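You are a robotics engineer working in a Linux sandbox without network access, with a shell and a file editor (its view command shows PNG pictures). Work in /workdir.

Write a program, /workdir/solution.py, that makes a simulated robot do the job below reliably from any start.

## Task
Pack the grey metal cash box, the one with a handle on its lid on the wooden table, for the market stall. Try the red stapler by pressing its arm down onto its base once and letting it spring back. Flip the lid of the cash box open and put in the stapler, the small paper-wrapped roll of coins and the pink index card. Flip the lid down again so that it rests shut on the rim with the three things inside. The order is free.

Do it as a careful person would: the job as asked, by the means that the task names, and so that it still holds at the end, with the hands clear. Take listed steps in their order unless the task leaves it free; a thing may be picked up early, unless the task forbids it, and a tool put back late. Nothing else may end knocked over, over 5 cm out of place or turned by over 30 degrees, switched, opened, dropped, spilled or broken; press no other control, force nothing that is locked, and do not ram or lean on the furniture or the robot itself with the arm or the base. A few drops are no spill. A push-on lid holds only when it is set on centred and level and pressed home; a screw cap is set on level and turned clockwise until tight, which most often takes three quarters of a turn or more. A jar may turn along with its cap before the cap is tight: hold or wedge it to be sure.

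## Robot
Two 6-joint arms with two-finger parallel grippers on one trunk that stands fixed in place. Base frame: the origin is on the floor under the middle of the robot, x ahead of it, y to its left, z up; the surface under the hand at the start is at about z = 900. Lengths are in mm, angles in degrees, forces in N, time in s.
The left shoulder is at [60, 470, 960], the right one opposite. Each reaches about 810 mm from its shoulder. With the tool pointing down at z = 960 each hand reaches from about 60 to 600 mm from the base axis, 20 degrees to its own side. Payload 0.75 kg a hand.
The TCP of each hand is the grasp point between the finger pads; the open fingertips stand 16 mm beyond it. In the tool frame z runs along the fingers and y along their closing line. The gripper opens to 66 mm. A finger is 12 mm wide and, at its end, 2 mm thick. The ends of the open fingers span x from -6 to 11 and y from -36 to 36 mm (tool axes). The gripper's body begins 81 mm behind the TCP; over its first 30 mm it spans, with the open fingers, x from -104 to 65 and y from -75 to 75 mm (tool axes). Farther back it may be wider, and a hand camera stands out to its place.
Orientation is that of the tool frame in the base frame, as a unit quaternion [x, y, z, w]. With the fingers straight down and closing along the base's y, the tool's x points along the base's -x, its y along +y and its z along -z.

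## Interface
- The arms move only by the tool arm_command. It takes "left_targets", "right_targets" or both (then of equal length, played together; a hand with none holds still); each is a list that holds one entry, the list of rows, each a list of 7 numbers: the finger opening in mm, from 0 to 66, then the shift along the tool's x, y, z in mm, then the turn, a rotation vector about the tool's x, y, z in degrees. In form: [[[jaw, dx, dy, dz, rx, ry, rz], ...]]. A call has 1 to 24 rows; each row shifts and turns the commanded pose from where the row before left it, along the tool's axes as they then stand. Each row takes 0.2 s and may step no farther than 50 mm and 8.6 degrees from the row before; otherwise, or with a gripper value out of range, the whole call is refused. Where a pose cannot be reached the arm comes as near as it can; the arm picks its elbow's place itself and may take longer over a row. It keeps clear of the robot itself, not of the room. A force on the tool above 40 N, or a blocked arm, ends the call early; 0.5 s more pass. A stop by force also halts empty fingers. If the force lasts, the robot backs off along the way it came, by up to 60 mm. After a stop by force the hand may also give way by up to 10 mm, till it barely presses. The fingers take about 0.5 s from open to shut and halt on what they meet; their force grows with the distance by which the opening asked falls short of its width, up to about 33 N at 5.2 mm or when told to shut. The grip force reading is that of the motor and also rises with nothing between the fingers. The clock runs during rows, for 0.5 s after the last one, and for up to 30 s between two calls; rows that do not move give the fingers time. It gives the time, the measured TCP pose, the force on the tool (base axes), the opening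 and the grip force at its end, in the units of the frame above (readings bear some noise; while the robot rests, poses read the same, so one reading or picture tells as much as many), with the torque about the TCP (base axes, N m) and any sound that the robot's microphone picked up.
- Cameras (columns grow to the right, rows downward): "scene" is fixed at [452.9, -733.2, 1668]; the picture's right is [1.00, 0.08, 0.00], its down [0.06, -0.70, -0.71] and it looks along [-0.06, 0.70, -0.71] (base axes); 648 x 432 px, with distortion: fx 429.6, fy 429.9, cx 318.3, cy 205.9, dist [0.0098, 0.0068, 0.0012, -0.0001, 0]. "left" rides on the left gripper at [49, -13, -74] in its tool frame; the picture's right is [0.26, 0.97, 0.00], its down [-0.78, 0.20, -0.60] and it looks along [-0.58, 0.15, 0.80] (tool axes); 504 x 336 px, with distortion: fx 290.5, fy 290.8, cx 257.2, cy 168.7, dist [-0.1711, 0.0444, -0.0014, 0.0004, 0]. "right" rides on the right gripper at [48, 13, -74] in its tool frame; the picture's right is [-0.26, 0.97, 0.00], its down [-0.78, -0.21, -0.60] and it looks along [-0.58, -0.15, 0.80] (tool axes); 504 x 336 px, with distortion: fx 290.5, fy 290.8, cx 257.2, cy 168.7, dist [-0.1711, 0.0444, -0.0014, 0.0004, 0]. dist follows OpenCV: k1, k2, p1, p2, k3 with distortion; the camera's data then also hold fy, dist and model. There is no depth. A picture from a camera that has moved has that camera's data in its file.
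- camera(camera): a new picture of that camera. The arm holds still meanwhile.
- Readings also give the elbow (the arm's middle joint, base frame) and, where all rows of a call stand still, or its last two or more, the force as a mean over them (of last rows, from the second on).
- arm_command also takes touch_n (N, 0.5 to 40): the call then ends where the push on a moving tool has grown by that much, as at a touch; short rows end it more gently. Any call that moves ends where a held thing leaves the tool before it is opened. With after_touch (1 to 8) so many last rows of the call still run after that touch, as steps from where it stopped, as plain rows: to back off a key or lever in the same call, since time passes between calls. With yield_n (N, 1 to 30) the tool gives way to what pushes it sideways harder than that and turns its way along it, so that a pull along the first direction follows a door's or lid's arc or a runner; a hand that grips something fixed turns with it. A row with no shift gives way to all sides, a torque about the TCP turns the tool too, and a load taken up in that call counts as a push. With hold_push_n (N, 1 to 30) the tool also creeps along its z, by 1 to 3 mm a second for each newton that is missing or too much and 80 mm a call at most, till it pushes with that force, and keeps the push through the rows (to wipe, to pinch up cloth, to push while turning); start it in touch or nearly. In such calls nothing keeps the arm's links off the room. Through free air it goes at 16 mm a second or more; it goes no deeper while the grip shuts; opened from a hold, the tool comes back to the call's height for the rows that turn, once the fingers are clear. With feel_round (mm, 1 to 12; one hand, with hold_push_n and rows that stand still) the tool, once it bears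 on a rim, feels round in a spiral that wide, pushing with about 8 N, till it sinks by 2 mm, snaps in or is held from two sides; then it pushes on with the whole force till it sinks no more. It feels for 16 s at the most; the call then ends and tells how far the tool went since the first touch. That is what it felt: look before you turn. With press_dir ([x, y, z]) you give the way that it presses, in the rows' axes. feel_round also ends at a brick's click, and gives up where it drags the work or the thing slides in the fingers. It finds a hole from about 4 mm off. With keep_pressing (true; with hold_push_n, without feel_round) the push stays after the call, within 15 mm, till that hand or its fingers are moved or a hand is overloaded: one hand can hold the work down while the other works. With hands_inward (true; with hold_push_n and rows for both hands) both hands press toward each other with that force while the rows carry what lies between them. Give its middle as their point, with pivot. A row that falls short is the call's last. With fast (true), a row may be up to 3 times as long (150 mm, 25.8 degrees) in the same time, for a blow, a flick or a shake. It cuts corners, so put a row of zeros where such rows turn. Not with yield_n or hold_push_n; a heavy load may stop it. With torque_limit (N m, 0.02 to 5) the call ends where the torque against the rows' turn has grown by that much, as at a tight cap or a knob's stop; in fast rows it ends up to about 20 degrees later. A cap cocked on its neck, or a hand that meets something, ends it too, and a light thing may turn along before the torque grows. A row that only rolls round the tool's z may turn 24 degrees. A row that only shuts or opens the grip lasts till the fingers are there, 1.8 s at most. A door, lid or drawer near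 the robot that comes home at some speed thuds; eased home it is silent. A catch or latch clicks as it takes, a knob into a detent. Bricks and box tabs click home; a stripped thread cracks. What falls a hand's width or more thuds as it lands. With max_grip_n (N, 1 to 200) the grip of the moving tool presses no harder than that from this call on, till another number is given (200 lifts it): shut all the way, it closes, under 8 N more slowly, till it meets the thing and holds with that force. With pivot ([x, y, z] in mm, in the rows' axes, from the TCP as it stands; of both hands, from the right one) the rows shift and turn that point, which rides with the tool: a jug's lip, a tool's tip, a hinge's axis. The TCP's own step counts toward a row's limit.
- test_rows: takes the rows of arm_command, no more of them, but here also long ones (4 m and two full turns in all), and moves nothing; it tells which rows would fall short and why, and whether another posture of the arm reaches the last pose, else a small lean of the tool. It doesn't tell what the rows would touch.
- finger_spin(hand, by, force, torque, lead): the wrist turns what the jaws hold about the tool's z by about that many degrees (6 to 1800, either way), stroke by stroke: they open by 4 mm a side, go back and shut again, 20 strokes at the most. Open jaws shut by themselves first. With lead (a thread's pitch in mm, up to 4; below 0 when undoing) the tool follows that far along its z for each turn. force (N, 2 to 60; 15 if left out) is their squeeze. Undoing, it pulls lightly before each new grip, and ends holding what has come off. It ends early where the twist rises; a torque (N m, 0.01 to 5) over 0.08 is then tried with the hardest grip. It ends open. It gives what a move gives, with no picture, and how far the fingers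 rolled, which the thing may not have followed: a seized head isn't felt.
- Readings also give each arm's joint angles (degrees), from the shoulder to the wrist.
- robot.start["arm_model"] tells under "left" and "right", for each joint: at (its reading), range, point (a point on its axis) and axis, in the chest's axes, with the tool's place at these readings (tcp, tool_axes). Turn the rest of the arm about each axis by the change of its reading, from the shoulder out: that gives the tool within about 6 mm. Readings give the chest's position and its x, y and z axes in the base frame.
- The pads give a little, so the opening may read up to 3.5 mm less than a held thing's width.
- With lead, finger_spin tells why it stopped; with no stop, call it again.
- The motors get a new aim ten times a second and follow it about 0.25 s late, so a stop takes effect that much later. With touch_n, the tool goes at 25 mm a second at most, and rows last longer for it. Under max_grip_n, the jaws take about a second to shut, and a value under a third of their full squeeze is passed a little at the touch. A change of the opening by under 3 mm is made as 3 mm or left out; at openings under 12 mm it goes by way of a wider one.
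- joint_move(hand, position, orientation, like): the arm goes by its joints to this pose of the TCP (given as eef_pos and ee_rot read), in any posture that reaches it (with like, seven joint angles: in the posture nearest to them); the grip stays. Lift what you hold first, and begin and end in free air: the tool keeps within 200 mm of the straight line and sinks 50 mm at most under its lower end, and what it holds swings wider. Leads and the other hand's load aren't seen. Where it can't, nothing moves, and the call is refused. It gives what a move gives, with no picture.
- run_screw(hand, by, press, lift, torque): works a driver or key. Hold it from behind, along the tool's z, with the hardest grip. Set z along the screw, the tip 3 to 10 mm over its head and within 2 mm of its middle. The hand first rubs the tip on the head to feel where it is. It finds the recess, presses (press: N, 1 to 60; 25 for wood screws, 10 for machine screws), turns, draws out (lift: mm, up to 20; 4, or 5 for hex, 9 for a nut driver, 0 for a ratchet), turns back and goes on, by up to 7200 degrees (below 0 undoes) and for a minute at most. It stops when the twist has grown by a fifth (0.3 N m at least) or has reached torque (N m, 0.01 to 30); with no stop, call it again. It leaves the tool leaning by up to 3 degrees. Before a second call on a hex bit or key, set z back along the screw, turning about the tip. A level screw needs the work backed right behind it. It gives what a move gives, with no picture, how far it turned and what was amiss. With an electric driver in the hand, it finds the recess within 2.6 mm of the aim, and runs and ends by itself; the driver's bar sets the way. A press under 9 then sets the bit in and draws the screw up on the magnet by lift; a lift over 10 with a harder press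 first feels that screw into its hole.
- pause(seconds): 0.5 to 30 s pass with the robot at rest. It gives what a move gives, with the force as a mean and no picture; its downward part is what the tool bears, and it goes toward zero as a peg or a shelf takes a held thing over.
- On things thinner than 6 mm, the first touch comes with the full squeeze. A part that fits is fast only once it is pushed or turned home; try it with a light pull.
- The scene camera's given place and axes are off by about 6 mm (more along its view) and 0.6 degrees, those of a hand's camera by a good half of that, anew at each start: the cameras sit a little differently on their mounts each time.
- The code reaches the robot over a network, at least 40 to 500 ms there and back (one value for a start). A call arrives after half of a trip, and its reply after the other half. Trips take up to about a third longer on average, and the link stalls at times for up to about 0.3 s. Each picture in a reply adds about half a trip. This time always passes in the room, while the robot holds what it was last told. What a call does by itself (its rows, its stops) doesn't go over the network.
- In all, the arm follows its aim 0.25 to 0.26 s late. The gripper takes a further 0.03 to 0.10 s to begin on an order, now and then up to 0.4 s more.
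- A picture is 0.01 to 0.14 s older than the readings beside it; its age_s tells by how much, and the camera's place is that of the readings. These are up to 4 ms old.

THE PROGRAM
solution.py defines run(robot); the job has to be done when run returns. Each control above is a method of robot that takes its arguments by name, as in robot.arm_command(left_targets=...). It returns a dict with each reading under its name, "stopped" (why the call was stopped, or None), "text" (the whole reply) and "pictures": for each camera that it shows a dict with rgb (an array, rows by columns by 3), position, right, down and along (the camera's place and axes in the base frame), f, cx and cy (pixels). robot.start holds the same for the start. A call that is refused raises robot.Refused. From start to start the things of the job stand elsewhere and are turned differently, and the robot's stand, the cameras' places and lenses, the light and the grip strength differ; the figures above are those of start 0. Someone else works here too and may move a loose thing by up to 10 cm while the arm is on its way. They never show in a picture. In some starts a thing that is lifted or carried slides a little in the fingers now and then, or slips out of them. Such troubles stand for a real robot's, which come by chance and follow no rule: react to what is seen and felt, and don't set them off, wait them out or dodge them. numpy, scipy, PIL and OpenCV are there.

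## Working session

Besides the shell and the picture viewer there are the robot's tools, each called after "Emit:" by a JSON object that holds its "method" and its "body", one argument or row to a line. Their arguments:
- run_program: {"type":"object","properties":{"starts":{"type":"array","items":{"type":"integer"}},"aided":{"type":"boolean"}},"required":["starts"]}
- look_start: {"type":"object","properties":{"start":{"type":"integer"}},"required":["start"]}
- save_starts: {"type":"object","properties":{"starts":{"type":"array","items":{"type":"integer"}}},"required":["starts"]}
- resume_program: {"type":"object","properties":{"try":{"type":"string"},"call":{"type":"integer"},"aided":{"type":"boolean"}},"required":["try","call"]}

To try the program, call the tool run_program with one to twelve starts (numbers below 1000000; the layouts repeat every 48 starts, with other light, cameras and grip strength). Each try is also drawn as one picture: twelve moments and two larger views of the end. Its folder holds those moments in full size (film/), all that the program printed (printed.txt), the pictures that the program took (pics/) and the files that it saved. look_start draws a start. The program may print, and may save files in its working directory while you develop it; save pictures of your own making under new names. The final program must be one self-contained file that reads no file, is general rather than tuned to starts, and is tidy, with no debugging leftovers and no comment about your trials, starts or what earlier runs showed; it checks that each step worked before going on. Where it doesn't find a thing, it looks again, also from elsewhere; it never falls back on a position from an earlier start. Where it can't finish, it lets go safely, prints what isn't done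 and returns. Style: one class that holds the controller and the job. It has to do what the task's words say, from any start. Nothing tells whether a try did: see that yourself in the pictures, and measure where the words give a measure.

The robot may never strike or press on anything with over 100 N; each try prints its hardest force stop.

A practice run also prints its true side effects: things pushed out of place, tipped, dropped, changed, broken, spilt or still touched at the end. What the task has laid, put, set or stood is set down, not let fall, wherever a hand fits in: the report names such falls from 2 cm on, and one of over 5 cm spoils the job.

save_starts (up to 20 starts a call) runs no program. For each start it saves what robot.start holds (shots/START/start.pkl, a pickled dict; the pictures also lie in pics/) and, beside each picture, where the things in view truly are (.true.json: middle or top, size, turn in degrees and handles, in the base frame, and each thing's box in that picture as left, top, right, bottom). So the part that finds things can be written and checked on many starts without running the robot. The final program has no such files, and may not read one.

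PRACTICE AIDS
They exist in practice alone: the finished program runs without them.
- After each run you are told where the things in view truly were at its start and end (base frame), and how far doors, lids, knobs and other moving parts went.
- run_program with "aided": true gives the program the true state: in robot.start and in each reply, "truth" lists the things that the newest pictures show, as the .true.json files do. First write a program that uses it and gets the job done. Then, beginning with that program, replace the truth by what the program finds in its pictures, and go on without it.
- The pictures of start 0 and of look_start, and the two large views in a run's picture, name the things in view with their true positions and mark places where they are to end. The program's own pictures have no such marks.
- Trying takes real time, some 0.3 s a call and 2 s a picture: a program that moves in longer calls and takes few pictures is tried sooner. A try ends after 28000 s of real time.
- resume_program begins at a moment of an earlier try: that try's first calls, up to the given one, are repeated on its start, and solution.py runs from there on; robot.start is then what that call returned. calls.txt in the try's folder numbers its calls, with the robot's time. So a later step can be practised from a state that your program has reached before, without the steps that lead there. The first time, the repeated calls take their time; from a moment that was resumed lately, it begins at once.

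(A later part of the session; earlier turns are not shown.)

Emit:
{"method": "run_program", "body": {
  "starts": [11,43],
  "aided": true
}}

```text
start 11: the program crashed; ended at 1286 s after 556 calls; force stops 0; side effects: cash box was pushed out of place; picture: runs/036_start11/film.png
truly, at the start (base frame, mm): stapler arm middle [395.0, -25.0, 941.0], turned to -0.0 degrees (shut 0.0, open 9.0); cash box lid middle [545.0, -167.0, 976.0], turned to -0.0 degrees (shut 0.0, open 105.0); stapler middle [395.0, -26.0, 916.0], turned 96.0 degrees; cash box middle [547.0, -167.0, 926.0], turned -86.0 degrees; coin roll middle [354.0, -207.0, 912.0], turned -99.0 degrees; index card middle [409.0, 217.0, 901.0], turned 117.0 degrees; rubber stamp middle [400.0, -430.0, 939.0], turned 90.0 degrees; postal scale tare button middle [384.0, -715.0, 919.0], slid to -0.0 (shut 0.0, open 2.0); postal scale middle [470.0, -660.0, 909.0], turned -90.0 degrees; microwave door middle [56.0, -758.0, 1001.0], turned to 0.0 degrees (shut 0.0, open 100.0)
truly, at the end (base frame, mm): stapler arm middle [428.0, 40.0, 941.0], turned to -0.0 degrees (shut 0.0, open 9.0); cash box lid middle [626.0, -186.0, 976.0], turned to -0.0 degrees (shut 0.0, open 105.0); stapler middle [428.0, 38.0, 916.0], turned 90.0 degrees; cash box middle [628.0, -187.0, 927.0], turned -123.0 degrees; coin roll middle [354.0, -207.0, 912.0], turned -99.0 degrees; index card middle [409.0, 217.0, 901.0], turned 117.0 degrees; badge press ram middle [756.0, -362.0, 1046.0], slid to 0.0 (shut 0.0, open 75.0); rubber stamp middle [400.0, -430.0, 939.0], turned 90.0 degrees; badge press hand lever middle [842.0, -391.0, 1213.0], turned to -0.0 degrees (shut 0.0, open 85.0); washi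 tape roll middle [805.0, -335.0, 1430.0], turned -86.0 degrees; badge press middle [801.0, -361.0, 995.0], turned -89.0 degrees; washi tape roll middle [805.0, -393.0, 1427.0], turned -90.0 degrees; thread spool middle [800.0, -86.0, 1443.0], turned -88.0 degrees; washi tape roll middle [856.0, -338.0, 1430.0], turned -92.0 degrees; thread spool middle [806.0, -46.0, 1443.0], turned -92.0 degrees; washi tape roll middle [814.0, -451.0, 1430.0], turned -86.0 degrees
truly, parts that move: stapler arm turns from 0 (shut) to 9 (open) degrees: -0 at the start, -0 to 9 on the way, -0 at the end; cash box lid turns from 0 (shut) to 105 (open) degrees: -0 at the start, -0 to 15 on the way, -0 at the end; postal scale tare button slides from 0 (shut) to 2 (open) mm: -0 at the start, -0 to -0 on the way, -0 at the end; microwave door turns from 0 (shut) to 100 (open) degrees: 0 at the start, 0 to 0 on the way, 0 at the end; badge press ram slides from 0 (shut) to 75 (open) mm: -0 at the start, -0 to -0 on the way, 0 at the end; badge press hand lever turns from 0 (shut) to 85 (open) degrees: -0 at the start, -0 to -0 on the way, -0 at the end; binding punch punch lever turns from 0 (shut) to 70 (open) degrees: -0 at the start, -0 to -0 on the way, -0 at the end
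 the index card in: the lid did not come up.
Could not yet put the index card in: the lid did not come up.
Could not yet put the index card in: the lid did not come up.
Could not yet put the index card in: the lid did not come up.
Could not yet put the index card in: the lid did not come up.
Could not yet put the index card in: the lid did not come up.
Could not yet put the index card in: the lid did not come up.
Could not yet put the index card in: the lid did not come up.
Could not yet put the index card in: the lid did not come up.
Could not yet put the coin roll in: the lid did not come up.
Could not yet put the coin roll in: the lid did not come up.
Could not yet put the coin roll in: the lid did not come up.
Could not yet put the coin roll in: the lid did not come up.
Could not yet put the coin roll in: the lid did not come up.
Could not yet put the coin roll in: the lid did not come up.
Could not yet put the coin roll in: the lid did not come up.
Could not yet put the coin roll in: the lid did not come up.
Could not yet put the coin roll in: the lid did not come up.
Could not yet put the coin roll in: the lid did not come up.
Could not yet put the stapler in: the lid did not come up.
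Could not yet put the stapler in: the lid did not come up.
Could not yet put the stapler in: the lid did not come up.
Could not yet put the stapler in: the lid did not come up.
Could not yet put the stapler in: the lid did not come up.
Could not yet put the stapler in: the lid did not come up.
Could not yet put the stapler in: the lid did not come up.
Timeout (0:50:00)!
Thread 0x00007fa532cd1780 (most recent call first):
  File "solution.py", line 100 in apply
  File "solution.py", line 1592 in lid_slacks
  File "solution.py", line 1701 in pull_recipe
  File "solution.py", line 1617 in recipe
  File "solution.py", line 927 in optimise
  File "solution.py", line 946 in plans
  File "solution.py", line 1625 in plan_stand
  File "solution.py", line 1629 in make_room
  File "solution.py", line 1664 in open_lid
  File "solution.py", line 1881 in g
  File "solution.py", line 1764 in pack
  File "solution.py", line 1881 in g
  File "solution.py", line 1796 in attempt
  File "solution.py", line 1816 in work
  File "solution.py", line 1903 in job
  File "solution.py", line 1841 in dev
  File "solution.py", line 1905 in run
  File "<frozen runpy>", line 88 in _run_code
  File "<frozen runpy>", line 203 in _run_module_as_main

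start 43: the program crashed; ended at 1470 s after 556 calls; force stops 0; side effects: cash box was pushed out of place; picture: runs/036_start43/film.png
truly, at the start (base frame, mm): stapler arm middle [358.0, 65.0, 941.0], turned to -0.0 degrees (shut 0.0, open 9.0); cash box lid middle [525.0, -130.0, 976.0], turned to -0.0 degrees (shut 0.0, open 105.0); stapler middle [358.0, 64.0, 916.0], turned 100.0 degrees; cash box middle [527.0, -130.0, 926.0], turned -94.0 degrees; coin roll middle [328.0, -144.0, 912.0], turned -51.0 degrees; index card middle [355.0, 237.0, 901.0], turned -39.0 degrees; rubber stamp middle [350.0, -377.0, 939.0], turned 90.0 degrees; postal scale middle [420.0, -710.0, 909.0], turned -90.0 degrees; postal scale tare button middle [334.0, -765.0, 919.0], slid to -0.0 (shut 0.0, open 2.0)
truly, at the end (base frame, mm): stapler arm middle [358.0, 65.0, 941.0], turned to -0.0 degrees (shut 0.0, open 9.0); cash box lid middle [754.0, -175.0, 1034.0], turned to 105.0 degrees (shut 0.0, open 105.0); stapler middle [358.0, 64.0, 916.0], turned 100.0 degrees; cash box middle [645.0, -104.0, 927.0], turned -123.0 degrees; coin roll middle [328.0, -144.0, 912.0], turned -51.0 degrees; index card middle [355.0, 237.0, 901.0], turned -39.0 degrees; badge press ram middle [707.0, -307.0, 1046.0], slid to 0.0 (shut 0.0, open 75.0); badge press middle [752.0, -308.0, 995.0], turned -90.0 degrees; badge press hand lever middle [793.0, -338.0, 1213.0], turned to -0.0 degrees (shut 0.0, open 85.0); rubber stamp middle [350.0, -377.0, 939.0], turned 90.0 degrees; thread spool middle [756.0, -96.0, 1443.0], turned -92.0 degrees; thread spool middle [755.0, -55.0, 1443.0], turned -93.0 degrees; binding punch middle [675.0, 203.0, 942.0], turned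 -90.0 degrees; binding punch punch lever middle [809.0, 203.0, 1138.0], turned to -0.0 degrees (shut 0.0, open 70.0); thread spool middle [797.0, -55.0, 1443.0], turned -93.0 degrees
truly, parts that move: stapler arm turns from 0 (shut) to 9 (open) degrees: -0 at the start, -0 to -0 on the way, -0 at the end; cash box lid turns from 0 (shut) to 105 (open) degrees: -0 at the start, -0 to 105 on the way, 105 at the end; postal scale tare button slides from 0 (shut) to 2 (open) mm: -0 at the start, -0 to -0 on the way, -0 at the end; badge press ram slides from 0 (shut) to 75 (open) mm: -0 at the start, -0 to -0 on the way, 0 at the end; badge press hand lever turns from 0 (shut) to 85 (open) degrees: -0 at the start, -0 to -0 on the way, -0 at the end; binding punch punch lever turns from 0 (shut) to 70 (open) degrees: -0 at the start, -0 to -0 on the way, -0 at the end
et put the index card in: the lid did not come up.
Could not yet put the index card in: the lid did not come up.
Could not yet put the index card in: the lid did not come up.
Could not yet put the index card in: the lid did not come up.
Could not yet put the index card in: the lid did not come up.
Could not yet put the index card in: the lid did not come up.
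Could not yet put the index card in: the lid did not come up.
Could not yet put the index card in: the lid did not come up.
Could not yet put the index card in: the lid did not come up.
Could not yet put the coin roll in: the lid did not stay open.
Could not yet put the coin roll in: the lid did not come up.
Could not yet put the coin roll in: the lid did not come up.
Could not yet put the coin roll in: the lid did not come up.
Could not yet put the coin roll in: the lid did not come up.
Could not yet put the coin roll in: the lid did not come up.
Could not yet put the coin roll in: the lid did not come up.
Could not yet put the coin roll in: the lid did not come up.
Could not yet put the coin roll in: the lid did not come up.
Could not yet put the coin roll in: the lid did not come up.
Could not yet put the stapler in: the lid did not come up.
Could not yet put the stapler in: the lid did not come up.
Could not yet put the stapler in: the lid did not come up.
Could not yet put the stapler in: the lid did not come up.
Could not yet put the stapler in: the fingers missed the handle.
Could not yet put the stapler in: the lid did not come up.
Timeout (0:50:00)!
Thread 0x00007f1174510780 (most recent call first):
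  File "solution.py", line 1834 in call
  File "solution.py", line 704 in send
  File "solution.py", line 724 in drive
  File "solution.py", line 813 in travel
  File "solution.py", line 1856 in g
  File "solution.py", line 1007 in look
  File "solution.py", line 1037 in inspect
  File "solution.py", line 1881 in g
  File "solution.py", line 1791 in recover
  File "solution.py", line 1881 in g
  File "solution.py", line 1796 in attempt
  File "solution.py", line 1818 in work
  File "solution.py", line 1903 in job
  File "solution.py", line 1841 in dev
  File "solution.py", line 1905 in run
  File "<frozen runpy>", line 88 in _run_code
  File "<frozen runpy>", line 203 in _run_module_as_main
```

```bash
cd /workdir; ls; ls runs | tail -5; ls runs/036_start11 | head -30; wc -l parts/*
```

```text
__pycache__
exp
parts
pics
runs
shots
solution.py
src
start0
tools
view
033_start504
034_start504
035_start504
036_start11
036_start43
calls.txt
film
film.png
pics
printed.txt
solution.py
state_105.pkl
state_120.pkl
state_136.pkl
state_153.pkl
state_167.pkl
state_17.pkl
state_182.pkl
state_198.pkl
state_214.pkl
state_251.pkl
state_265.pkl
state_281.pkl
state_298.pkl
state_314.pkl
state_331.pkl
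state_345.pkl
state_35.pkl
state_363.pkl
state_399.pkl
state_40.pkl
state_415.pkl
state_433.pkl
state_448.pkl
state_466.pkl
  178 parts/a_base.py
   28 parts/b_class.py
   71 parts/c_shapes.py
   55 parts/d_kin.py
  335 parts/e_vision.py
  153 parts/f_motion.py
  140 parts/g_room.py
  228 parts/h_look.py
  206 parts/i_things.py
  112 parts/j_card.py
  240 parts/k_lid.py
   80 parts/l_job.py
 1826 total
```

```bash
cd /workdir; head -150 runs/036_start11/trace.txt | cut -c1-220
```

```text
2 >> survey t=1
3 set_jaw l [ 300  470 1158] e [0 0 0] F [0 0 4] el91 w 66.1  cash[547,-167,926,-86,0] stap[395,-26,916,96,0] coin[354,-207,912,-99,0] inde[409,217,901,117,0] stam[400,-430,939,90,0] lid-0.0 arm-0.0  
4 travel l [ 324  448 1194] e [ 2 -1 -2] F [10 -1 12] el91 w 66.1   
5 set_jaw l [ 324  448 1194] e [ 2 -1 -2] F [10 -1 12] el91 w 66.1   
6 travel l [ 400  284 1246] e [-1  1  1] F [ -8   7 -11] el91 w 66.1   
9 travel l [ 300  469 1157] e [ 0  0 -1] F [ 2 -2  6] el91 w 66.1   
9 set_jaw r [ 300 -470 1158] e [0 0 0] F [1 0 4] el91 w 66.1   
10 travel r [ 290 -400 1246] e [ 2 -1 -2] F [4 0 0] el90 w 66.1   
11 set_jaw r [ 290 -400 1246] e [ 2 -1 -2] F [4 0 0] el90 w 66.1   
12 travel r [ 289 -371 1272] e [ 0 -1  0] F [ 8 -2 13] el92 w 66.1   
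13 set_jaw r [ 289 -371 1272] e [ 0 -1  0] F [ 8 -2 13] el92 w 66.1   
14 travel r [ 372 -254 1239] e [0 0 0] F [-12  -4 -12] el86 w 66.1   
15   edge 334.8, card inside 69.3 true 69.0
15 set_jaw r [ 368 -254 1246] e [-5  1  7] F [-12  -4 -12] el86 w 66.1   
16 travel r [ 368 -247 1098] e [ 0 -1 -1] F [ 2 -1  8] el100 w 66.1   
17   see r cash box True  cash[-3.9  1.9  0.3] lid 0.0
17 >> try_stapler t=33
17 set_jaw r [ 368 -247 1097] e [ 0 -2 -2] F [ 2 -1  8] el100 w 66.1   
18 travel r [ 386  -35 1046] e [-1  1  0] F [-13 -17  -7] el67 w 66.1   
19   see r stapler True  stap[-4.6  0.4 -0.1] cash[-3.8  1.4  0.4] lid 0.0
20 travel r [ 395  -82 1006] e [0 0 1] F [-13 -15  -6] el65 w 66.1   
21   see r stapler True  stap[-4.6  0.9  0.1] cash[-4.3  0.9  0.1] lid 0.0
22 set_jaw r [ 394  -82 1005] e [-1  0  0] F [-4 -5  1] el65 w 14.0   
23 glide r [396 -82 975] e [ 1  0 -2] F [3 4 7] el69 w 14.0  stap[421,26,916,90,0]  
25 glide r [396 -83 970] e [ 1 -1  0] F [1 1 5] el71 w 14.0  stap[427,35,916,89,0]  
26 glide r [396 -83 961] e [ 1 -1  0] F [4 4 8] el72 w 14.0   
27 glide r [396 -83 954] e [ 1 -1 -1] F [2 0 7] el73 w 14.0   
28 glide r [396 -83 949] e [ 1 -1  0] F [3 3 7] el73 w 14.0   
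29 glide r [396 -82 943] e [ 1 -1  0] F [3 2 8] el74 w 14.0   
30 glide r [ 395  -82 1007] e [0 0 2] F [-2 -2 -9] el64 w 14.0   
30 << SETBACK try_stapler the stapler's arm did not go down onto its base
30 >> recover t=54
31 set_jaw r [ 395  -81 1011] e [0 0 5] F [ 7 10 -1] el64 w 30.1   
32 glide r [ 392  -87 1050] e [0 0 0] F [ -1  -1 -10] el58 w 30.1   
32 >> inspect t=57
33 set_jaw r [ 392  -87 1051] e [ 0 -1  1] F [ -3  -2 -11] el57 w 66.1   
34 travel r [ 434 -107 1144] e [-1  1 -2] F [14 16 10] el66 w 66.1   
35   see r cash box True  cash[-5.9  1.6  0.3] lid 0.0
35 >> try_stapler t=61
35 set_jaw r [ 435 -107 1143] e [ 0  1 -3] F [14 16 10] el66 w 66.1   
36 travel r [ 381  -18 1042] e [-1  1 -1] F [1 0 5] el67 w 66.1   
37   see r stapler True  stap[-4.5  0.1 -0.2] cash[-5.6  1.6  0.1] lid 0.0
37 << SETBACK try_stapler the stapler has been moved
37 >> recover t=64
37 set_jaw r [ 382  -19 1043] e [-1  1  0] F [1 0 5] el67 w 66.1   
38 glide r [ 372  -34 1079] e [-3  1  0] F [ -1  -1 -10] el66 w 66.1   
38 >> inspect t=66
38 set_jaw r [ 372  -34 1079] e [-3  1  0] F [ -1  -1 -10] el66 w 66.1   
39 travel r [ 438  -88 1149] e [0 0 0] F [14 16 10] el68 w 66.1   
40   see r cash box True  cash[-6.1  1.5  0.1] lid 0.0
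40 >> try_stapler t=69
40 set_jaw r [ 438  -88 1149] e [0 0 0] F [14 16 10] el68 w 66.1   
41 travel r [ 389   30 1042] e [-1  1  1] F [-11 -18  -6] el67 w 66.1   
42   see r stapler True  stap[-4.7  0.9  0.1] cash[-6.   1.9  0.1] lid 0.0
43 travel r [ 418  -25 1004] e [ 0 -2  0] F [-17 -20  -7] el61 w 66.1   
47   see r stapler True  stap[-4.6  0.4 -0. ] cash[-6.   1.9  0.2] lid 0.0
48 set_jaw r [ 419  -23 1003] e [ 1  0 -2] F [4 4 6] el61 w 14.0   
49 glide r [419 -25 977] e [ 1 -1  1] F [4 6 7] el66 w 14.0   
50 glide r [419 -25 972] e [ 1 -1  4] F [ 5  6 13] el66 w 14.3  arm0.7  
51 glide r [420 -25 968] e [ 2 -2  8] F [ 4  5 17] el68 w 14.3  arm2.9  
52 glide r [421 -23 965] e [ 3  0 11] F [ 8  8 17] el68 w 13.6  stap[428,38,916,90,0] arm4.1  
53 glide r [421 -24 961] e [ 3  0 13] F [ 5  7 19] el69 w 14.0  arm6.0  
54 glide r [421 -25 958] e [ 3 -1 15] F [ 4  5 21] el70 w 14.0  arm7.6  
55 glide r [422 -25 955] e [ 4 -1 19] F [ 2  2 23] el71 w 14.3  arm8.7 thud 
56 glide r [422 -25 954] e [ 4 -2 24] F [ 3  2 26] el71 w 14.3  arm9.0  
57 glide r [ 418  -26 1014] e [ 0 -2 10] F [ -8  -8 -10] el61 w 14.0  arm-0.0  
57 >> pack index card t=94
57 >> open_lid t=94
58 set_jaw r [ 418  -26 1014] e [ 0 -2 10] F [-7 -7 -8] el61 w 66.1   
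59 travel r [ 376 -112 1135] e [0 0 1] F [ 9 16  9] el86 w 66.1   
60   see r cash box True  cash[-5.7  1.6  0.4] lid 0.0
62 travel r [ 412 -152  997] e [ 0 -1  0] F [2 4 6] el106 w 66.1   
63   see r None False  cash[-5.3  0.8  0.5] lid 0.0
64 glide r [ 436 -150  956] e [-2  0 -2] F [ -8 -13   2] el106 w 66.1   
66 glide r [ 456 -148  958] e [ 0  0 -1] F [-10 -13   2] el103 w 66.1  cash[547,-167,927,-86,0]  
67 flick r [ 470 -138 1031] e [0 0 0] F [-5  3  7] el94 w 66.1  cash[558,-165,927,-88,0] lid14.0  
69 glide r [ 461 -146  991] e [-2  2 -2] F [3 3 4] el99 w 66.1  lid-0.0 click 
69 << SETBACK open_lid the lid did not come up
69 << SETBACK pack the lid did not come up
69 >> recover t=121
69 set_jaw r [ 461 -146  991] e [-2  2 -2] F [3 3 4] el99 w 66.1  click 
70 glide r [ 423 -138 1004] e [-1  0  0] F [ 9 15 -5] el101 w 66.1   
70 >> inspect t=123
70 set_jaw r [ 423 -138 1004] e [-1  0  0] F [ 9 15 -5] el101 w 66.1   
72 travel r [ 430 -126 1152] e [ 0 -1  2] F [ 0  2 -6] el80 w 66.1   
73   see r cash box True  cash[-6.7  1.   0.3] lid 0.0
73 >> pack index card t=131
73 >> open_lid t=131
73 set_jaw r [ 430 -126 1152] e [ 0 -1  2] F [ 0  2 -6] el80 w 66.1   
74 travel r [ 391 -106 1131] e [0 0 1] F [10 17  7] el86 w 66.1   
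75   see r cash box True  cash[-6.7  1.3  0.5] lid 0.0
77 travel r [ 423 -145  996] e [ 0 -1 -1] F [2 2 5] el107 w 66.1   
78   see r None False  cash[-6.1  0.9  0.3] lid 0.0
79 glide r [ 447 -143  958] e [0 0 0] F [-10 -12   3] el106 w 66.1   
80 glide r [ 468 -143  958] e [ 1  0 -1] F [-11 -12   3] el103 w 66.1   
81 flick r [ 481 -133 1031] e [0 0 0] F [-4  4  6] el94 w 66.1  cash[568,-163,927,-90,0] lid13.9  
83 glide r [ 472 -141  990] e [-2  1 -2] F [4 3 6] el100 w 66.1  cash[569,-163,927,-90,0] lid-0.0 click 
83 << SETBACK open_lid the lid did not come up
83 << SETBACK pack the lid did not come up
83 >> recover t=157
83 set_jaw r [ 472 -141  990] e [-2  1 -2] F [4 3 6] el100 w 66.1  click 
84 glide r [ 435 -136 1003] e [ 0  0 -1] F [10 16 -4] el103 w 66.1   
84 >> inspect t=158
84 set_jaw r [ 435 -136 1003] e [ 0  0 -1] F [10 16 -4] el103 w 66.1   
86 travel r [ 445 -122 1146] e [1 0 2] F [-1  1 -8] el81 w 66.1   
87   see r cash box True  cash[-7.4  1.   0.3] lid 0.0
87 >> pack index card t=167
87 >> open_lid t=167
87 set_jaw r [ 445 -122 1146] e [0 0 2] F [-1  1 -8] el81 w 66.1   
88 travel r [ 407  -98 1124] e [ 0 -2 -1] F [10 17  7] el86 w 66.1   
89   see r cash box True  cash[-6.7  1.3  0.3] lid 0.0
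91 travel r [ 433 -138  995] e [-1  1 -1] F [3 2 6] el106 w 66.1   
94   see r None False  cash[-6.6  0.9  0.4] lid 0.0
95 glide r [ 458 -137  957] e [-1  1 -1] F [ -9 -12   3] el105 w 66.1   
98 glide r [ 477 -139  958] e [-1  0 -1] F [-10 -12   3] el103 w 66.1   
99 flick r [ 492 -131 1032] e [0 0 0] F [-3  3  6] el95 w 66.1  cash[578,-160,927,-92,0] lid14.2  
101 glide r [ 484 -135  990] e [-1  3 -2] F [2 3 4] el100 w 66.1  lid-0.0 click 
101 << SETBACK open_lid the lid did not come up
101 << SETBACK pack the lid did not come up
101 >> recover t=196
101 set_jaw r [ 484 -135  990] e [-1  3 -2] F [2 3 4] el100 w 66.1  click 
102 glide r [ 446 -131 1005] e [0 1 1] F [10 14 -4] el103 w 66.1   
102 >> inspect t=197
102 set_jaw r [ 446 -131 1005] e [0 1 1] F [10 14 -4] el103 w 66.1   
104 travel r [ 449 -131 1149] e [ 0 -1  1] F [ 2  3 -5] el83 w 66.1   
105   see r cash box True  cash[-7.   0.2  0.2] lid 0.0
105 >> pack index card t=206
105 >> open_lid t=206
105 set_jaw r [ 449 -131 1149] e [-1 -1  1] F [ 2  3 -5] el83 w 66.1   
106 travel r [ 414  -80 1134] e [0 0 2] F [2 3 8] el85 w 66.1   
107   see r cash box True  cash[-7.   0.5  0.2] lid 0.0
109 travel r [ 441 -131  997] e [-2  1  0] F [2 3 4] el106 w 66.1   
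111   see r None False  cash[-6.8  0.3  0.3] lid 0.0
112 glide r [ 468 -132  958] e [ 0  1 -1] F [ -9 -12   2] el105 w 66.1   
114 glide r [ 487 -134  958] e [-1  0 -1] F [-10 -13   2] el102 w 66.1   
115 flick r [ 499 -125 1032] e [0 0 0] F [-4  4  5] el94 w 66.1  cash[586,-159,927,-93,0] lid14.0  
117 glide r [ 492 -133  990] e [-2  1 -2] F [ 0 -3  4] el99 w 66.1  lid-0.0 click 
117 << SETBACK open_lid the lid did not come up
117 << SETBACK pack the lid did not come up
117 >> recover t=234
117 set_jaw r [ 492 -133  990] e [-2  1 -2] F [ 0 -3  4] el99 w 66.1  click 
118 glide r [ 454 -131 1005] e [-1  1  1] F [11 15 -5] el104 w 66.1   
118 >> inspect t=236
118 set_jaw r [ 454 -131 1005] e [-1  1  1] F [11 15 -5] el104 w 66.1   
119 travel r [ 446 -256 1238] e [ 0 -1  1] F [ 0  1 -9] el85 w 66.1   
120   see r cash box True  cash[-6.6  2.8  0.1] lid 0.0
120 >> pack index card t=241
120 >> open_lid t=241
120 set_jaw r [ 446 -256 1238] e [ 0 -2  1] F [ 0  1 -9] el85 w 66.1   
122 travel r [ 423  -72 1133] e [-1  1  1] F [-5 -7 -2] el81 w 66.1   
```

```bash
cd /workdir; cat parts/a_base.py parts/b_class.py parts/c_shapes.py
```

```text
"""Pack the cash box: try the stapler, open the lid, put the three things in and shut it.

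Lengths are in mm and angles in degrees. Poses are 4 x 4 matrices, and the geometry
helpers take whole stacks of them, so that many candidate motions are rated at once.
"""
from collections import Counter
from contextlib import contextmanager
from functools import partial
from types import SimpleNamespace

import cv2
import numpy as np
from scipy.ndimage import maximum_filter
from scipy.spatial.transform import Rotation

X, Y, Z = 0, 1, 2
TABLE, BOARD = 900.0, 19.0

# The arm, as six joints: waist, shoulder, elbow, forearm roll, wrist pitch, tool roll.
UPPER_ARM, FOREARM, HAND, CRANK = 305.9, 300.0, 199.7, 11.31
JOINT_LOW = np.array([-110.0, -65, 47, -166, 16, -162])
JOINT_HIGH = np.array([110.0, 63, 162, 166, 118, 162])
JOINT_EASE = np.array([14, 14, 21, 14, 14, 14])
JOINT_RESERVE = np.array([10, 5, 10, 6, 6, 8])
DEAD_BAND = np.array([0.12, 0.15, 0.2, 0.35, 0.35, 0.6])
FRICTION = np.array([0.15, 0.1, 0.1, 0.2, 0.25, 0.2])
LOAD_FRICTION = np.array([0, 0.1, 0.07, 0, 0, 0])
SAG = np.array([0, 0.14, 0.1, 0, 0, 0])
TIP = 16.0
OPEN = 66.0
FINGER = np.array([(x, y, z) for xs, y, z in (((-2.2, 7.8), 0, 16), ((-2.2, 7.8), 1.7, 16),
                                              ((-10.3, 12.1), 2.1, -8), ((-11, 12.8), 11.6, -8)) for x in xs])

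# The things. The box's y points to its front, the stapler's x to its nose.
BOX, STAPLER, COINS, CARD, STAMP, PRESS = "cash box", "stapler", "coin roll", "index card", "stamp", "badge press"
PACKED = (CARD, COINS, STAPLER)
BOX_FLOOR = 4.0
HINGE_Y, HINGE_Z, LID_OPEN = -86.0, 54.0, 105.0
LID_BLOCKS = [((0, 0, 78), (120, 79, 4)), ((0, 82, 65), (124, 2, 11)), ((0, -82, 65), (124, 2, 11)),
              ((123, 0, 65), (2, 83, 11)), ((-123, 0, 65), (2, 83, 11)), ((0, 0, 85), (47, 5, 5))]
LID_TOP = 81.5

# The motions: jaw openings, widths of what is held, and the bounds of the values that are planned.
LIFT, BACK_OFF, AMPLE, CARD_INSIDE, CIRCLE, MOST_TRIES = 70.0, 55.0, 15.0, 15.0, 17.0, 10
GRIPS = {STAPLER: SimpleNamespace(taking=56, leaving=44, widths=(27, 40), bounds=[(-15, 15), (-42, 42), (0, 0), (0, 1)]),
         COINS: SimpleNamespace(taking=37, leaving=33, widths=(19, 29), bounds=[(-10, 10), (-38, 38), (-24, 24), (0, 1)]),
         CARD: SimpleNamespace(taking=56, leaving=13, widths=(0.6, 5))}
PINCH = [(6, 40), (-65, 65), (-70, 70), (12, 24), (0, 1)]
LAYING = [(-50, 50), (-32, 32), (-200, 200), (26, 45)]
FLICK = [(-42, 42), (15, 22), (-55, 55), (5, 35), (0, 1)]
PULL = [(-95, 95), (-50, 50), (18, 30), (-50, 50), (-12, 30), (0, 1)]
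FLICK_MARKS = [(0, 211, 6), (0, 186, -32), (0, 167, -32), (0, 163, 125), (0, 150, 41),
               (35, 158, -3), (55, 158, -3), (75, 158, -3), (96, 158, -3)]
PULL_ANGLES = np.array([LID_OPEN, LID_OPEN, 88, 70])
LOWERING_MARKS = [(68, 158, 3), (50, 156, -1), (30, 156, -3), (12, 158, -3), (3, 162, -3), (1, 182, -2), (1, 215, 15)]


def turn(axis, degrees):
    """Rotation about a coordinate axis."""
    angle = np.radians(degrees)
    i, j = (axis + 1) % 3, (axis + 2) % 3
    pose = np.zeros(np.shape(angle) + (4, 4))
    pose[..., 3, 3] = pose[..., axis, axis] = 1
    pose[..., i, i] = pose[..., j, j] = np.cos(angle)
    pose[..., j, i] = np.sin(angle)
    pose[..., i, j] = -np.sin(angle)
    return pose


def shift(x=0.0, y=0.0, z=0.0):
    """Translation."""
    pose = np.zeros(np.broadcast(x, y, z).shape + (4, 4)) + np.eye(4)
    pose[..., X, 3], pose[..., Y, 3], pose[..., Z, 3] = x, y, z
    return pose


def motion(step):
    """Pose of a step given as a translation followed by a rotation vector."""
    step = np.asarray(step, float)
    pose = shift(step[..., 0], step[..., 1], step[..., 2])
    pose[..., :3, :3] = Rotation.from_rotvec(np.radians(step[..., 3:])).as_matrix()
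    return pose


def step_between(first, second):
    """The step, in the axes of the first pose, that leads to the second."""
    change = inverse(first) @ second
    return np.r_[change[:3, 3], np.degrees(Rotation.from_matrix(change[:3, :3]).as_rotvec())]


def inverse(pose):
    result = np.zeros_like(pose)
    result[..., :3, :3] = np.swapaxes(pose[..., :3, :3], -1, -2)
    result[..., :3, 3:] = -result[..., :3, :3] @ pose[..., :3, 3:]
    result[..., 3, 3] = 1
    return result


def apply(pose, points):
    return points @ np.swapaxes(pose[..., :3, :3], -1, -2) + pose[..., None, :3, 3]


def aimed(azimuth, tilt, roll):
    """Tool orientation: tilted from straight down toward an azimuth, then rolled."""
    return turn(Z, azimuth) @ turn(Y, 180 - tilt) @ turn(Z, roll)


def lying(x, y, yaw, height=0.0):
    """Pose of a thing that lies on the table."""
    return shift(x, y, TABLE + height) @ turn(Z, yaw)


def place_in(pose):
    """The x, y and yaw of a pose."""
    return np.array([pose[X, 3], pose[Y, 3], bearing(pose[Y, X], pose[X, X])])


def downward(pitch, roll, flip):
    """Tool orientation near straight down, closing along y, and turned end for end where flip is over a half."""
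    return turn(X, roll) @ turn(Y, 180 + pitch) @ turn(Z, 180 * np.round(flip))


def sidelong(azimuth, dip, flip):
    """Tool orientation that dips below the level, with one finger over the other."""
    return aimed(azimuth, 90 - dip, 180 * np.round(flip) - 90)


def tips(back=0.0, aside=0.0):
    """The TCP as seen from between the fingertips, drawn back and moved along the closing line."""
    return shift(-2.8, aside, -TIP - back)


def stacked(*poses):
    return np.stack(np.broadcast_arrays(*poses), -3)


def columns(*values):
    """Trial values, made ready to be combined with the marks of a motion."""
    return [np.asarray(value)[..., None] for value in values]


def hinged(angle):
    """Turns points of the box's frame along with its lid."""
    return shift(0, HINGE_Y, HINGE_Z) @ turn(X, angle) @ shift(0, -HINGE_Y, -HINGE_Z)


def wrapped(degrees, period=360):
    return (degrees + period / 2) % period - period / 2


def bearing(y, x):
    return np.degrees(np.arctan2(y, x))


def rounded_outline(half_x, half_y, z, radius=8.0):
    """Corner points of a level rectangle with rounded corners."""
    angles = np.radians(np.arange(4)[:, None] * 90 + [0, 45, 90])
    x = np.array([[1], [-1], [-1], [1]]) * (half_x - radius) + radius * np.cos(angles)
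    y = np.array([[1], [1], [-1], [-1]]) * (half_y - radius) + radius * np.sin(angles)
    return np.stack([x.ravel(), y.ravel(), np.full(12, float(z))], -1)


def border_probes(half_x, half_y, z, gap, spacing):
    """Probes (x, y, z, weight) just inside and just outside a level rectangle."""
    probes = []
    for sign in (1, -1):
        for offset, weight in ((-gap, 1), (gap, -1)):
            for x in np.linspace(gap - half_x, half_x - gap, int(2 * half_x / spacing) + 2)[1:-1]:
                probes.append((x, sign * (half_y + offset), z, weight))
            for y in np.linspace(gap - half_y, half_y - gap, int(2 * half_y / spacing) + 2)[1:-1]:
                probes.append((sign * (half_x + offset), y, z, weight))
    return probes


class Setback(Exception):
    """A step did not work out; the reason is its message."""


class CashBoxPacker:
    """Controls the two arms, one at a time, and does the job with them."""

    def __init__(self, robot):
        self.robot = robot
        self.random = np.random.default_rng(0)
        self.things = self.build_things()
        self.arms = {name: SimpleNamespace(name=name, shoulder=np.array([60.0, y, 960.0]), jaw=OPEN, load=None,
                                           heading=np.ones(6), bias=np.zeros((2, 6)))
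                     for name, y in (("left", 470), ("right", -470))}
        self.wood = {}
        self.heard = ""
        self.pressed = False
        self.packed = {}
        self.lid = 0.0
        self.latched = True
        self.flick_strength = 149
        self.box_home = np.zeros(3)
        self.swept = []
        self.edge = None
        self.left_end, self.right_end = 170.0, -440.0
        self.tray_side = -1200.0
        self.start_estimate()
        self.note(robot.start)
        for arm in self.arms.values():
            arm.home = arm.read
            arm.sight = self.make_view(arm.name, robot.start["pictures"][arm.name])

    # ---------------------------------------------------------------- shapes

    @staticmethod
    def build_things():
        """What the things look like: colour, convex parts, search probes and symmetry."""
        body = np.vstack([rounded_outline(119.2, 78.2, 0.5), rounded_outline(125, 84, 52.5)])
        lid = np.vstack([rounded_outline(125 - inset, 84 - inset, z)
                         for inset, z in ((0, 53), (2, 74), (7, 77), (18, 81.5))])
        stations = ((-70, 15.8, 27.6, 39.5), (-40, 17.2, 33.3, 47.2), (0, 17.5, 36.3, 54.5),
                    (40, 17.6, 44.9, 57.1), (66, 14.7, 45.9, 55.4))
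        cap = np.array([(x, side * y, z) for x, w, low, top in stations for side in (1, -1)
                        for y, z in ((w, low), (w, top - 6), (w - 3, top - 2), (w - 9, top))])
        cap_probes = [(x, y, z, weight) for x, z in ((-55, 38), (-30, 44), (0, 48), (25, 51), (50, 51))
                      for y, weight in ((-7, 1), (7, 1), (-31, -1), (31, -1))]
        cap_probes += [(-62, 0, 38, 2), (-84, 0, 38, -2), (59, 0, 51, 2), (80, 0, 51, -2)]
        around = np.radians(np.arange(0, 360, 30))
        roll = np.array([(x, 12.5 * np.sin(a), 12.5 + 12.5 * np.cos(a)) for x in (-35, 35) for a in around])
        band_probes = [(side * x, y, z, weight) for side in (1, -1)
                       for y, z in ((-9.5, 20.5), (-5, 24), (0, 24), (5, 24), (9.5, 20.5))
                       for x, weight in ((28.5, 1), (19, -0.5), (38, -0.3))]
        band_probes += [(x, y, 20.5, -0.5) for x in (-28.5, 28.5) for y in (-22, 22)]
        stamp = np.vstack([rounded_outline(31, 16, 1), rounded_outline(16, 16, 78)])
        stamp_probes = [(x, 0, 18, 1) for x in (-24, -15, 15, 24)] + [(0, 0, 35, 1), (0, 0, 50, 1)]
        stamp_probes += [(8 * np.sin(a), 8 * np.cos(a), 62, 1) for a in around[::2]]
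        stamp_probes += [(48 * np.sin(a), 34 * np.cos(a), z, -0.5) for a in around for z in (8, 62)]
        press_probes = [(x, y, 18, 1) for x in (-52, -42) for y in (-44, -22, 0, 22, 44)]
        press_probes += [(x, y, 18, 1) for x in (-25, 0) for y in (-44, 44)]
        press_probes += [(-76, y, 18, -1) for y in (-40, 0, 40)] + [(x, y, 18, -1) for x in (-50, -25) for y in (-68, 68)]

        walls = [((0, y, 27), (124, 5, 26)) for y in (-79, 79)]
        walls += [((x, 0, 27), (5, 83, 26)) for x in (-120, 120)]
        stapler_balls = [(x, 0, z, 19) for x, top in ((-57, 22), (-20, 33), (20, 38), (57, 38)) for z in (19, top)]
        card_balls = [(x, y, 1, 1) for x in np.linspace(-63, 63, 5) for y in (-37, 0, 37)]
        box_balls = [(x, y, 30, 16) for x, y, _, inside in border_probes(125, 84, 0, 8, 22) if inside > 0]
        roll_balls = [(x, 0, 12.5, 12.5) for x in (-24, 0, 24)]

        def thing(balls=(), period=180, blur=3.0, zone=((440, -30), (180, 560)), **looks):
            return SimpleNamespace(balls=np.array(balls), period=period, blur=blur, zone=zone, found=False, **looks)

        return {
            CARD: thing(colour="pink", sure=0.4, parts=[rounded_outline(63.5, 38, 1, 0.1)],
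                        probes=border_probes(63.5, 38, 1, 4, 14),
                        blocks=[((0, 0, 0.5), (63.5, 38, 0.5))], balls=card_balls),
            STAPLER: thing(colour="red", sure=0.45, parts=[cap], probes=cap_probes, period=360, blur=5.0,
                           blocks=[((0, 0, 28.5), (75, 19, 28.5))], balls=stapler_balls),
            BOX: thing(colour="grey", sure=0.18, parts=[body, lid], zone=((540, -100), (220, 290)),
                       blocks=walls, balls=box_balls + [(x, y, 30, 16) for x in (-117, 117) for y in (-76, 76)],
                       probes=border_probes(121, 80, 12, 6, 22) + border_probes(122, 81, 74, 5, 22)),
            COINS: thing(colour="orange", sure=0.35, parts=[roll], probes=band_probes, blur=1.0,
                         blocks=[((0, 0, 12.5), (35, 13, 12.5))], balls=roll_balls),
            STAMP: thing(colour="brown", sure=0.3, parts=[stamp], probes=stamp_probes, zone=((400, -380), (120, 300)),
                         blocks=[((0, 0, 43), (36, 36, 42))]),
            PRESS: thing(colour="red", sure=0.25, parts=[rounded_outline(60, 55, 18)], probes=press_probes, period=1,
                         zone=((755, -300), (90, 300)), blocks=[((60, 0, 15), (125, 60, 15)), ((90, 0, 250), (120, 50, 250))]),
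        }

    @staticmethod
    def hand_balls(jaw):
        """Balls (x, y, z, radius) in the tool's frame that fill the gripper and the wrist."""
        balls = []
        for z, half_width, thickness in ((14.5, 5.5, 3), (8, 7, 5), (0, 9, 8), (-10, 12, 12), (-22, 16, 17),
                                         (-36, 22, 23), (-52, 28, 28), (-68, 22, 26)):
            radius = thickness / 2
            middle = np.interp(z, [-12, 16], [0, 2.8])
            balls += [(middle + x * (half_width - radius), y * (jaw / 2 + radius), z, radius)
                      for x in (-1, 1) for y in (-1, 1)]
        balls += [(x, y, -91, 18) for x in (-8, 8) for y in (-62, -37, -12, 12, 37, 62)]
        balls += [(50, -13, -84, 17), (50, 13, -84, 17), (-50, 0, -124, 22), (-84, -13, -118, 25),
                  (-84, 13, -118, 25), (0, 0, -128, 36), (0, 0, -164, 42), (0, 0, -HAND, 48)]
        return np.array(balls)
```

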